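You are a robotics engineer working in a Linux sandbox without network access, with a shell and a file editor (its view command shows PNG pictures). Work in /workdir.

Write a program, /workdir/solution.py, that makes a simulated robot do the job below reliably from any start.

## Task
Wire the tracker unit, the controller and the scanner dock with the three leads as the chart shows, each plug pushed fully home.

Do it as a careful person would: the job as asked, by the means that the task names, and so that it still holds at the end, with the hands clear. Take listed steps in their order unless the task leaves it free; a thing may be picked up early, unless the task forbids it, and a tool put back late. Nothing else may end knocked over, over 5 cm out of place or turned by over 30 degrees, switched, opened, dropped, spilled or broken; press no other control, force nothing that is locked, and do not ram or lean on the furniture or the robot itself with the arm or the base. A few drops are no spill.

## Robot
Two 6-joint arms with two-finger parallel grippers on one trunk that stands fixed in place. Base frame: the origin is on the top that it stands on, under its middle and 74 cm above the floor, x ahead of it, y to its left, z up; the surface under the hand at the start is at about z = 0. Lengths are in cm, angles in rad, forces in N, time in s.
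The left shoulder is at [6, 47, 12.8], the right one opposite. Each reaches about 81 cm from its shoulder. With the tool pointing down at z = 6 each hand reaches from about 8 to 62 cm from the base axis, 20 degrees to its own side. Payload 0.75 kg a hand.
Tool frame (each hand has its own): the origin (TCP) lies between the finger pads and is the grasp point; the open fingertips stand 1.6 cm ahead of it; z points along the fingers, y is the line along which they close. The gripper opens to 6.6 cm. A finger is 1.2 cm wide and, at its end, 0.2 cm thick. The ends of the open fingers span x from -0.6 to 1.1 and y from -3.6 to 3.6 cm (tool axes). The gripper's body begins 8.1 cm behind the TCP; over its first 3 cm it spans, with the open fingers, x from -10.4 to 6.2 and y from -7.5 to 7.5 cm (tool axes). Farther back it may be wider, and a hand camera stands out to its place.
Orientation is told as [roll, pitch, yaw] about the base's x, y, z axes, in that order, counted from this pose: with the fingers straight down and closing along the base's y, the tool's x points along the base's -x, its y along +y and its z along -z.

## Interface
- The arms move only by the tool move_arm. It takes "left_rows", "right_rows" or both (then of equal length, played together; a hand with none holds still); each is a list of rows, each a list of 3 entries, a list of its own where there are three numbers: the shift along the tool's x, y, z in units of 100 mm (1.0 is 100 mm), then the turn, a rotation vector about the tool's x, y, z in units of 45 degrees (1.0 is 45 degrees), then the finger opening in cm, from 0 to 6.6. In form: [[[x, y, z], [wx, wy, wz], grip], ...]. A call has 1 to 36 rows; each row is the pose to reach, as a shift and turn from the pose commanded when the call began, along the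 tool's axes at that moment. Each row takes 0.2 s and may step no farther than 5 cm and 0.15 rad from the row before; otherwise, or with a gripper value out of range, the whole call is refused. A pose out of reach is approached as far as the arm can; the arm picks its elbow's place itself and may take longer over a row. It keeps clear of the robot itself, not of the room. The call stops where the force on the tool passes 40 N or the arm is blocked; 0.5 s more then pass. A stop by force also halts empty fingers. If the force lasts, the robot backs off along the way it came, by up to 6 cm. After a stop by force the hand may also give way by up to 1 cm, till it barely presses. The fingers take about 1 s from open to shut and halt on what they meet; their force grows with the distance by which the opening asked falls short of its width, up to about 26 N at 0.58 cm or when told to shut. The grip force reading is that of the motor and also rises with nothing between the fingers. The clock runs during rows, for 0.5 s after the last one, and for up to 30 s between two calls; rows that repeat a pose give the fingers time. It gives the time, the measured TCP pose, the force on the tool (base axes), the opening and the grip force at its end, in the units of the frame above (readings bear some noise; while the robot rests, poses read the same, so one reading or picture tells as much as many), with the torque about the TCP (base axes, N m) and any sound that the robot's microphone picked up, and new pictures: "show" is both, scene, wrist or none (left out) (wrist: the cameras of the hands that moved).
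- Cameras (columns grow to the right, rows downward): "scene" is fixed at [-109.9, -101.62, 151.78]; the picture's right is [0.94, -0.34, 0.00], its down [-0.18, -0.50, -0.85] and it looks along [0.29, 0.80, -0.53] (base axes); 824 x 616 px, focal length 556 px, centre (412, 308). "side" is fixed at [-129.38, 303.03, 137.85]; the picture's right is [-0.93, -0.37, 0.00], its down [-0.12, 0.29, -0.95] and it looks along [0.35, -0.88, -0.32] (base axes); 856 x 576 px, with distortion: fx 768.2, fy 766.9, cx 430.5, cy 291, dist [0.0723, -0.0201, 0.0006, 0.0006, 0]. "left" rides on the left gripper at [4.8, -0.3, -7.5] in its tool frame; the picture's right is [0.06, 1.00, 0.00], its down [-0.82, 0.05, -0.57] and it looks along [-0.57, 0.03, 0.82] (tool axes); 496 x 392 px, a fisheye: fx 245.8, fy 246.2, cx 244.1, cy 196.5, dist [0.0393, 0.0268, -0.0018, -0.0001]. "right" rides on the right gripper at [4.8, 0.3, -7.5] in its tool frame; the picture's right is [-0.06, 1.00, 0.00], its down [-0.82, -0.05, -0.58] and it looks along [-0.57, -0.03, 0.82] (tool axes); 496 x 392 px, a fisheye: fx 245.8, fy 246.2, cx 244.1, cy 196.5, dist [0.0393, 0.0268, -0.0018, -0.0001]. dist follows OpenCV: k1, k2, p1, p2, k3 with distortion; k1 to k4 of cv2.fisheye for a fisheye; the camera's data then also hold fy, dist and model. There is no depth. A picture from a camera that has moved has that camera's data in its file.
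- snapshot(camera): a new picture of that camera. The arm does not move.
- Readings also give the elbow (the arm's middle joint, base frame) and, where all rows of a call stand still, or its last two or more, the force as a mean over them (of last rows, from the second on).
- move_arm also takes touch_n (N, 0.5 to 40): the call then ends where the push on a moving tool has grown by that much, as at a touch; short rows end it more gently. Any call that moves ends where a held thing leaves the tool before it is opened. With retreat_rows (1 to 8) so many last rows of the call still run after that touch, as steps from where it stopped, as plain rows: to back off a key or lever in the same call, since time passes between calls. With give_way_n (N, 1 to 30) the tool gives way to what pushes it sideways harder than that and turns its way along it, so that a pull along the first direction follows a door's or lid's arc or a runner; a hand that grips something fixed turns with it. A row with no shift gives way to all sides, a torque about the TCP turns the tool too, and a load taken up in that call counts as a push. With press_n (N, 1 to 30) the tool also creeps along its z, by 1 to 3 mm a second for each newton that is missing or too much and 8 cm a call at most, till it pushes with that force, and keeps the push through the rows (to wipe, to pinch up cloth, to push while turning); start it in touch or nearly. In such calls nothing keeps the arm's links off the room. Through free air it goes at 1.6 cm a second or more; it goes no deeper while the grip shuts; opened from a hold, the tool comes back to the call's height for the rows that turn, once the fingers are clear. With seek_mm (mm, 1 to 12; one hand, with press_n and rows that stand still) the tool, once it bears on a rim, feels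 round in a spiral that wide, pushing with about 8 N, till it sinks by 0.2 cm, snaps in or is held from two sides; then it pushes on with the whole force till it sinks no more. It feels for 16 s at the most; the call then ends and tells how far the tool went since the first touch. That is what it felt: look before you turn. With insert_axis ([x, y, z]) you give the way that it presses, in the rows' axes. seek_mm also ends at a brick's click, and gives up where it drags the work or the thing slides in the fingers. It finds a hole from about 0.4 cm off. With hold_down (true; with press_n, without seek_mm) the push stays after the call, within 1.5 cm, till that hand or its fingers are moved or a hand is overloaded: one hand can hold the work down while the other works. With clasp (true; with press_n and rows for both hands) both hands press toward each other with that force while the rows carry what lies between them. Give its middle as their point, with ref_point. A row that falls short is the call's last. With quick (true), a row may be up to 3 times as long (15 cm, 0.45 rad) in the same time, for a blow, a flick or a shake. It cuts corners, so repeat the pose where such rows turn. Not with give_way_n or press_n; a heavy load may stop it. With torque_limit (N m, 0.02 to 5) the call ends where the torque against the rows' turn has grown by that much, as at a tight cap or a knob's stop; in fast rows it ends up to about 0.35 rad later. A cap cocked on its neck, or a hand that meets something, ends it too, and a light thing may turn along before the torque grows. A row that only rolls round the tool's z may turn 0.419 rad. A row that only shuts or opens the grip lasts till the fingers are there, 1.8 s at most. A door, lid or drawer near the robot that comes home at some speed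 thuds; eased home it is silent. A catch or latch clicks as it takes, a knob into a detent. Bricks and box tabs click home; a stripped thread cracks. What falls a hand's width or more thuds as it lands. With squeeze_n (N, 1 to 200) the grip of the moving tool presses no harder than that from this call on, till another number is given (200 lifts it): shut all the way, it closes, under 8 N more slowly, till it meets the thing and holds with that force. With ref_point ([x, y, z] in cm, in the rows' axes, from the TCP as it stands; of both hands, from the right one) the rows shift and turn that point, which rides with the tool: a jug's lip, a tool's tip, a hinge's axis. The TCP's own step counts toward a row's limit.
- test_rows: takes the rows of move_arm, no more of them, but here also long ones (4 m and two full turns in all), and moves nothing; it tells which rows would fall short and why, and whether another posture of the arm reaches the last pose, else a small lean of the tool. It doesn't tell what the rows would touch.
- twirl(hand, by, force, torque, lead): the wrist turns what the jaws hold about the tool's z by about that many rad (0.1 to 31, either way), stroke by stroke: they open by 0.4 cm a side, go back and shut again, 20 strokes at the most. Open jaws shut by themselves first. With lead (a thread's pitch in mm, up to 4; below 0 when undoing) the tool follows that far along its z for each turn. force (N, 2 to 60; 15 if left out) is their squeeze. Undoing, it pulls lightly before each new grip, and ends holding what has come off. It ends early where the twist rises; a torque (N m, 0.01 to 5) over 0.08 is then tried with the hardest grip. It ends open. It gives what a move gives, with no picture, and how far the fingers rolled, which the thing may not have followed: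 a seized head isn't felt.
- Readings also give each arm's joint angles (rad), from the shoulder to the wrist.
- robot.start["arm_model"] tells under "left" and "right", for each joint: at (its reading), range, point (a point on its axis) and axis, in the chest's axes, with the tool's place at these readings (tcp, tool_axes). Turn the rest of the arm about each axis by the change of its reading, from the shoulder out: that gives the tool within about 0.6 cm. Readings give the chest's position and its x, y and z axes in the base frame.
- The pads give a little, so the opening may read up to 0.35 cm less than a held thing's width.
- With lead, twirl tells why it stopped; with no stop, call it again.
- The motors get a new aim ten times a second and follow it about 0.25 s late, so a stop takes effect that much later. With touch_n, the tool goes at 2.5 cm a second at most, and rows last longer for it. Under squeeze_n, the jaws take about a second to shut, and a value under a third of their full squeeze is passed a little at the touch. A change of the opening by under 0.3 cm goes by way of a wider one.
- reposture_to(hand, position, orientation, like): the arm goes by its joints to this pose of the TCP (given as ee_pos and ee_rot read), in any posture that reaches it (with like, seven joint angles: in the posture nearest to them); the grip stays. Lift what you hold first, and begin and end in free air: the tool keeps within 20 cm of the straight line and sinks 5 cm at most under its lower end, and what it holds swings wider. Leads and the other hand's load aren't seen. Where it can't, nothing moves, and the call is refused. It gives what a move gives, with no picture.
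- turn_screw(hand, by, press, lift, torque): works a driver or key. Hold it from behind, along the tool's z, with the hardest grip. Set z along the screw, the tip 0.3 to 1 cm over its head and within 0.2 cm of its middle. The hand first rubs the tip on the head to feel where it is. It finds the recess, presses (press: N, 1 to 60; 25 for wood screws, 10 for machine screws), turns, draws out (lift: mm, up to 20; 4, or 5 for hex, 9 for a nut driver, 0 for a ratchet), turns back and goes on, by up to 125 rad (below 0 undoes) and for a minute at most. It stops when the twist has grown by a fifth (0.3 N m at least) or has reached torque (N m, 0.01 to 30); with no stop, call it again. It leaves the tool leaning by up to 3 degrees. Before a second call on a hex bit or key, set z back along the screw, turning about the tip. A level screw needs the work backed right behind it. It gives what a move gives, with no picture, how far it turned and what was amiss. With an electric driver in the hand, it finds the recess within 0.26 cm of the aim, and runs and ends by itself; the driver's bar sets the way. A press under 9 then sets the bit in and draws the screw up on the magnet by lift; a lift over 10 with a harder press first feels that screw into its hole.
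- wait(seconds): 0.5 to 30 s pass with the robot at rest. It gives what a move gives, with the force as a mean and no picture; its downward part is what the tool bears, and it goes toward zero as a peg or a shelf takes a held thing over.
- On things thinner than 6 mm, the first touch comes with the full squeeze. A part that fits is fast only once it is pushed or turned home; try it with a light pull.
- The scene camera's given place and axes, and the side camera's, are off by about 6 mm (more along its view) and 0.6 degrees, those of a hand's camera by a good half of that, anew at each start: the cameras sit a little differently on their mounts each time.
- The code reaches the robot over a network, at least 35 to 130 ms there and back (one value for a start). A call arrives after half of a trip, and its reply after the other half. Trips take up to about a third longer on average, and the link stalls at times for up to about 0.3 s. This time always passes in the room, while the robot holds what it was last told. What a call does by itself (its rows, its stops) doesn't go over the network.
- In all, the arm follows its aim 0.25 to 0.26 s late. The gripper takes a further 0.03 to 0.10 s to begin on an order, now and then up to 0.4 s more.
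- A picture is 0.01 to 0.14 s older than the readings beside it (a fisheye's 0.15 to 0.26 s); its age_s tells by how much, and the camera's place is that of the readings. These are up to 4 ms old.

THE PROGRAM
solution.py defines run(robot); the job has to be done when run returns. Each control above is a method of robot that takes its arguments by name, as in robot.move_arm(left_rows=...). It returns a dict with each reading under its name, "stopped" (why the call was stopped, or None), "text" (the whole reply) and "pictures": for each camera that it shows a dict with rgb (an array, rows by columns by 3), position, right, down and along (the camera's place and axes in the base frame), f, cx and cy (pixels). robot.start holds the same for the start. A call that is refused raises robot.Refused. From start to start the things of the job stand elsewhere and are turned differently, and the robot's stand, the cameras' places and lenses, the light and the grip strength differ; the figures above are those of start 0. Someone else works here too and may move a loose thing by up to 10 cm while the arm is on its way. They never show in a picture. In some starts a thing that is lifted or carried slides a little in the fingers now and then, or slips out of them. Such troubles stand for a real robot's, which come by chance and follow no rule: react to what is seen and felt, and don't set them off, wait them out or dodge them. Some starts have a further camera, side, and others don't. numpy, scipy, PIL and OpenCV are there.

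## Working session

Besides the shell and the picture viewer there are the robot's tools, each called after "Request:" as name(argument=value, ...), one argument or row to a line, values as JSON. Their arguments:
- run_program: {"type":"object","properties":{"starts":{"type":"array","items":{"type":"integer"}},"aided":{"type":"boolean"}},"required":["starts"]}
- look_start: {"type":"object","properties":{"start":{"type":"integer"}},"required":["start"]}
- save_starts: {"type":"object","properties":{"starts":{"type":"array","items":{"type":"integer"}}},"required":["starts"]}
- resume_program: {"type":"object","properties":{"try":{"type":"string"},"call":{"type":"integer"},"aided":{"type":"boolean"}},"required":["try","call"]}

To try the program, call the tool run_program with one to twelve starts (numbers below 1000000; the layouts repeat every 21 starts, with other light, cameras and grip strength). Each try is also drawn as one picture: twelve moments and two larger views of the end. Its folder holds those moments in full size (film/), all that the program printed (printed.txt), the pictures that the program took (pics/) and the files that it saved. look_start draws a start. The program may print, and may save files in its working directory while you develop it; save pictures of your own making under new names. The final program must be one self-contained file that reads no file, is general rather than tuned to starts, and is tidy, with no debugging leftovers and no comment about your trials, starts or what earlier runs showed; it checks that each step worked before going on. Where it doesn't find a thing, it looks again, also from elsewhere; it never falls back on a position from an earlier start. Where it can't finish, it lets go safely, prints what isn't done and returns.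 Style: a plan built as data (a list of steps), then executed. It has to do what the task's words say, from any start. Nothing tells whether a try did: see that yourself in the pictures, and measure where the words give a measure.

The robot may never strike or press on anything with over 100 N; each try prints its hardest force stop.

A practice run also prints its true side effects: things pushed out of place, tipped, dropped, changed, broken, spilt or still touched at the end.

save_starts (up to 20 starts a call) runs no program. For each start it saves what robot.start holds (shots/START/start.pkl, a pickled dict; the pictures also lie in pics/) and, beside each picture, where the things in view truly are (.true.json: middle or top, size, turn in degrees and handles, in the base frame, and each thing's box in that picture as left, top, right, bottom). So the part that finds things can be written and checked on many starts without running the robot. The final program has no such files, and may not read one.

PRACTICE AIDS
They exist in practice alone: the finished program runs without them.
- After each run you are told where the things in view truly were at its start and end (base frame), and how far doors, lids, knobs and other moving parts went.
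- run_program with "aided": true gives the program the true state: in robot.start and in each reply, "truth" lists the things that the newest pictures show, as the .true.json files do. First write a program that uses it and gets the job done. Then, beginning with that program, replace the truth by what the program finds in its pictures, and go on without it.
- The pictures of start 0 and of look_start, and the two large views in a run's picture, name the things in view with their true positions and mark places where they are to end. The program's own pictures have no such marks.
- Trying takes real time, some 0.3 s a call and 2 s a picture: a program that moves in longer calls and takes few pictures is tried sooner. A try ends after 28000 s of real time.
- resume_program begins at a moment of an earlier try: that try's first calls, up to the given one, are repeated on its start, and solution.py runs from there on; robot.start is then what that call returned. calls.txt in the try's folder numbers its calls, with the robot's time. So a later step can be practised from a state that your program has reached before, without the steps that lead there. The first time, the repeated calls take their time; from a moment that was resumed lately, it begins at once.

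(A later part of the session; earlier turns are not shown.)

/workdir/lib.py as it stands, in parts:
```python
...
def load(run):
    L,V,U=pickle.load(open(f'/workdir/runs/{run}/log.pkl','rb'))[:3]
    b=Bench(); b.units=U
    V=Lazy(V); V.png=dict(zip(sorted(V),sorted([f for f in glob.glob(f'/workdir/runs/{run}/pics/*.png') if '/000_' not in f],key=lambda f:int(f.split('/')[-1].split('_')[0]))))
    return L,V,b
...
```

```bash
cd /workdir && cat sheet.py; ls runs/040_start172/pics/*.png | wc -l; python3 - <<'E'
import glob, os, json
for r in ('runs/040_start172','runs/040_start165'):
    ps=sorted(glob.glob(r+'/pics/*.json'))
    print(r)
    print(' | '.join('%s %s'%(os.path.basename(p)[:5],[round(v) for v in json.load(open(p))['position']]) for p in ps[4:75]))
E
```

```text
# python3 sheet.py run from to [step] [cols] [scale]: wrist pictures of a run, turned upright
import sys
from lib import *
run,a,b=sys.argv[1],int(sys.argv[2]),int(sys.argv[3])
step=int(sys.argv[4]) if len(sys.argv)>4 else 1; cols=int(sys.argv[5]) if len(sys.argv)>5 else 4; sc=float(sys.argv[6]) if len(sys.argv)>6 else 0.8
L,V,_=load(run); ks=[k for k in sorted(V) if a<=k<=b][::step][:24]; ims=[]
for k in ks:
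    d=dict.__getitem__(V,k); im=cv2.imdecode(d['jpg'],1)[::-1,::-1,::-1].copy(); im=cv2.resize(im,None,fx=sc,fy=sc,interpolation=cv2.INTER_AREA if sc<1 else cv2.INTER_CUBIC)
    cv2.putText(im,'%d %s'%(k,d['hand'][0]),(4,16),0,0.55,(0,255,255),2); ims.append(im)
while len(ims)%cols: ims.append(ims[0]*0)
cv2.imwrite('/tmp/a.png',np.vstack([np.hstack(ims[i:i+cols]) for i in range(0,len(ims),cols)]))
187
runs/040_start172
004_l [13, 36, 20] | 006_l [13, 20, 20] | 009_l [13, 4, 20] | 011_l [15, 19, 26] | 015_r [13, -36, 21] | 018_r [13, -20, 21] | 020_r [13, -4, 20] | 023_r [15, -20, 27] | 027_l [20, 5, 22] | 029_l [19, 42, 27] | 032_l [19, 14, 27] | 036_r [19, -42, 27] | 038_r [19, -14, 27] | 041_r [10, -14, 22] | 045_r [4, -16, 15] | 050_r [5, -16, 11] | 056_r [4, -16, 8] | 059_r [4, -16, 9] | 063_r [17, -23, 12] | 065_r [18, -22, 12] | 068_r [19, -22, 12] | 070_r [19, -22, 12] | 073_r [19, -22, 12] | 075_r [20, -22, 12] | 078_r [20, -22, 12] | 080_r [20, -22, 12] | 083_r [20, -22, 12] | 085_r [20, -22, 12] | 088_r [20, -22, 12] | 090_r [20, -22, 12] | 095_l [16, 3, 22] | 101_l [9, 3, 15] | 106_l [9, 3, 11] | 109_l [9, 3, 8] | 113_l [9, 3, 9] | 116_l [17, 8, 13] | 119_l [17, 8, 12] | 121_l [18, 8, 12] | 123_l [19, 8, 12] | 126_l [19, 8, 12] | 128_l [19, 8, 12] | 130_l [19, 8, 12] | 133_l [19, 8, 12] | 135_l [20, 8, 12] | 137_l [20, 8, 12] | 140_l [20, 8, 12] | 142_l [20, 8, 12] | 144_l [20, 8, 12] | 147_l [20, 8, 12] | 150_l [19, 42, 27] | 153_l [19, 14, 28] | 156_r [19, -42, 27] | 158_r [19, -13, 27] | 161_r [9, 5, 22] | 168_r [5, 3, 17] | 174_r [6, 5, 13] | 179_r [6, 5, 10] | 183_r [6, 5, 10] | 187_r [6, 5, 10] | 192_r [6, 5, 10] | 199_l [22, 38, 22] | 216_l [19, 38, 14] | 221_l [19, 38, 10] | 226_l [19, 38, 8] | 230_l [19, 38, 8] | 234_l [19, 38, 8] | 237_l [19, 38, 8]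 | 241_l [19, 39, 8] | 246_l [18, 29, 10] | 256_l [21, 30, 22] | 261_l [14, 33, 14]
runs/040_start165
004_l [13, 36, 21] | 006_l [13, 20, 20] | 009_l [12, 4, 20] | 011_l [15, 19, 26] | 015_r [13, -36, 20] | 018_r [13, -20, 20] | 020_r [13, -4, 20] | 023_r [15, -19, 27] | 025_r [21, -5, 22] | 028_r [18, -42, 28] | 030_r [19, -14, 28] | 034_l [19, 42, 27] | 037_l [19, 15, 26] | 041_r [8, -13, 22] | 047_r [2, -17, 14] | 051_r [2, -17, 11] | 057_r [2, -17, 8] | 059_r [2, -17, 8] | 063_r [2, -17, 9] | 067_r [17, -15, 13] | 069_r [18, -15, 12] | 072_r [19, -15, 12] | 074_r [19, -15, 12] | 077_r [19, -15, 12] | 079_r [20, -15, 12] | 082_r [20, -15, 12] | 084_r [20, -15, 12] | 087_r [20, -15, 12] | 089_r [20, -15, 12] | 092_r [20, -15, 12] | 094_r [20, -15, 12] | 097_r [20, -15, 12] | 099_r [20, -15, 12] | 103_r [13, -4, 22] | 108_r [7, -6, 14] | 114_r [7, -6, 11] | 119_r [7, -6, 8] | 123_r [7, -6, 8] | 126_r [7, -6, 9] | 133_r [20, -32, 23] | 139_r [14, -36, 15] | 144_r [14, -35, 11] | 149_r [14, -35, 8] | 153_r [14, -35, 8] | 156_r [14, -36, 9] | 159_r [18, -32, 12] | 162_r [18, -32, 12] | 164_r [19, -32, 12] | 166_r [20, -32, 12] | 169_r [20, -32, 12] | 171_r [20, -32, 12] | 173_r [21, -32, 12] | 175_r [20, -32, 12] | 178_r [20, -32, 12] | 180_r [20, -32, 12] | 182_r [20, -32, 12] | 184_r [21, -32, 12] | 187_r [21, -32, 12] | 189_r [20, -32, 11] | 191_r [20, -32, 11] | 195_r [20, -32, 12] | 198_r [20, -32, 12] | 200_r [20, -33, 12] | 202_r [20, -33, 12] | 204_r [20, -33, 12] | 207_r [20, -32, 12] | 209_r [20, -33, 12] | 211_r [20, -32, 12] | 213_r [20, -33, 12] | 215_r [20, -33, 12] | 220_l [14, 27, 22]
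```

```bash
cd /workdir && python3 - <<'E'
import glob, os, cv2, numpy as np
def tile(r,n):
    p=glob.glob('%s/pics/%03d_*.png'%(r,n))[0]
    im=cv2.rotate(cv2.imread(p),cv2.ROTATE_180)
    im=cv2.resize(im,None,fx=0.8,fy=0.8,interpolation=cv2.INTER_AREA)
    cv2.putText(im,r[-3:]+' '+os.path.basename(p)[:5],(4,16),0,0.5,(0,255,255),2)
    return im
a=[tile('runs/040_start172',n) for n in (161,168,174,179,183,187,192,199)]
b=[tile('runs/040_start165',n) for n in (119,123,126,133)]
t=a+b
cv2.imwrite('/tmp/inc.png',np.vstack([np.hstack(t[i:i+4]) for i in range(0,12,4)]))
E
```

```text
(no output)
```

View /tmp/inc.png

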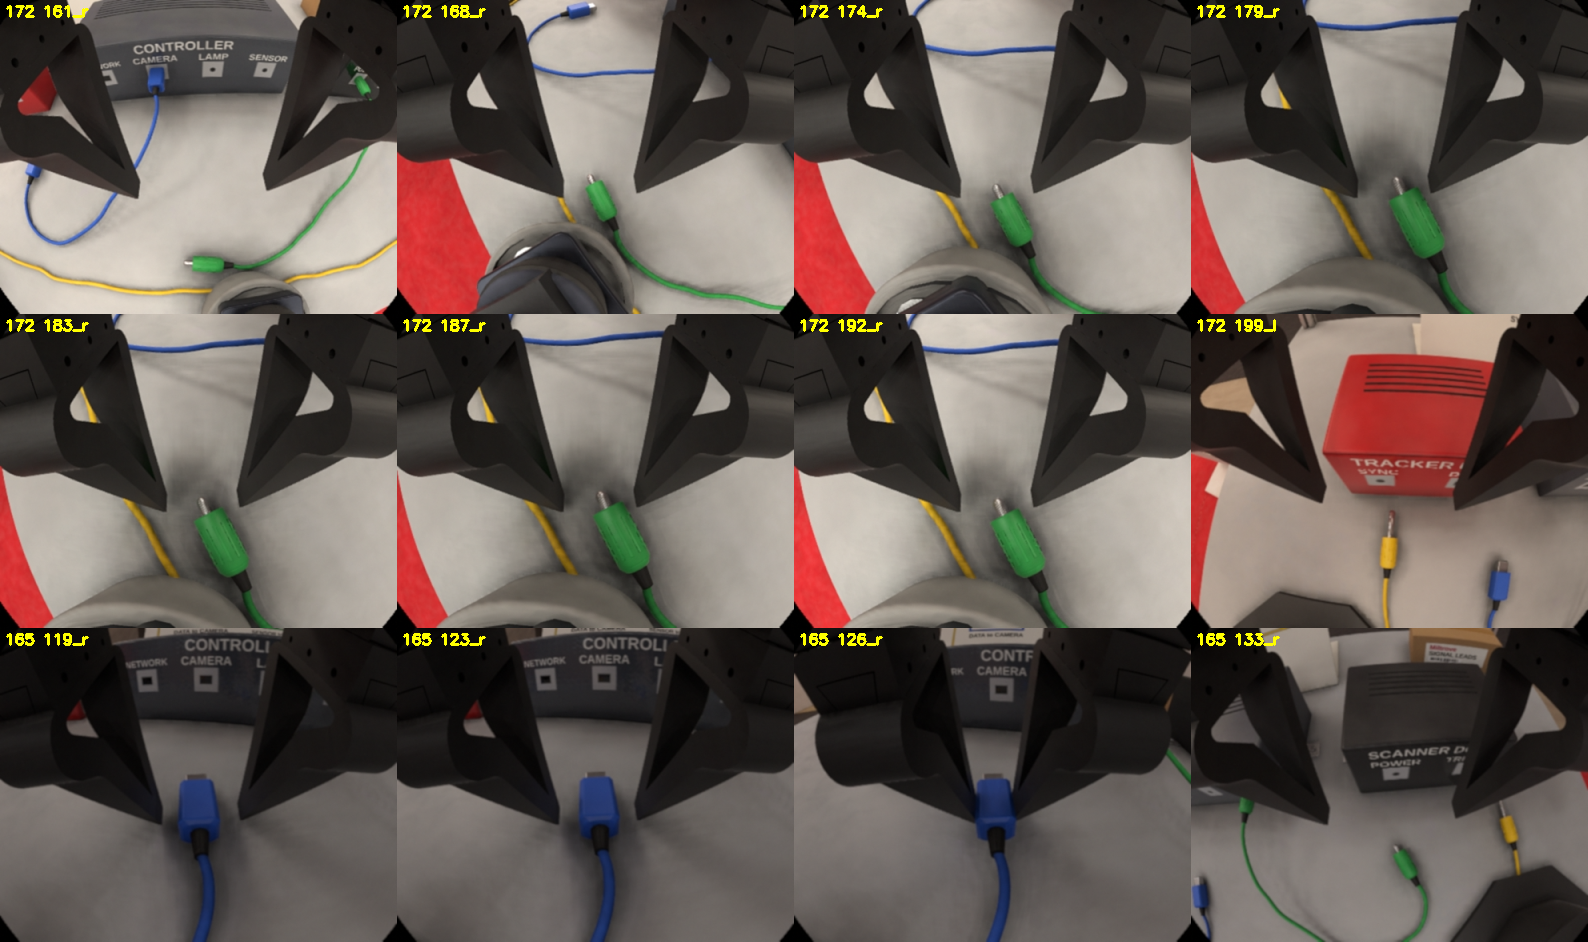

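```bash
cd /workdir && cmp solution.py runs/040_start174/solution.py && cmp solution.py runs/039_start151/solution.py && echo "identical to the tested file"; grep -nE "\bopen\(|pickle|truth|imwrite|imread|np\.load|trace\.txt|TODO|debug" solution.py; grep -n "print(" solution.py; awk 'length>100' solution.py | wc -l; wc -l solution.py; python3 - <<'E'
import ast,re
s=open('/workdir/solution.py').read(); t=ast.parse(s)
names=[n.name for n in ast.walk(t) if isinstance(n,(ast.FunctionDef,ast.ClassDef))]
names+=[x.id for n in t.body if isinstance(n,ast.Assign) for tg in n.targets for x in ast.walk(tg) if isinstance(x,ast.Name)]
names+=[(a.asname or a.name) for n in t.body if isinstance(n,(ast.Import,ast.ImportFrom)) for a in n.names]
print('used only once:',[n for n in names if len(re.findall(r'\b%s\b'%n,s))<2])
E
```

```text
identical to the tested file
60:        print(f"{what}: {trouble}")
1120:                print("looking again:", trouble)
1723:            print(f"{action} {name}: {trouble}")
1742:        print("not connected:", ", ".join(missing) or "all three leads")
1744:        print("all three leads are connected")
0
1744 solution.py
used only once: []
```

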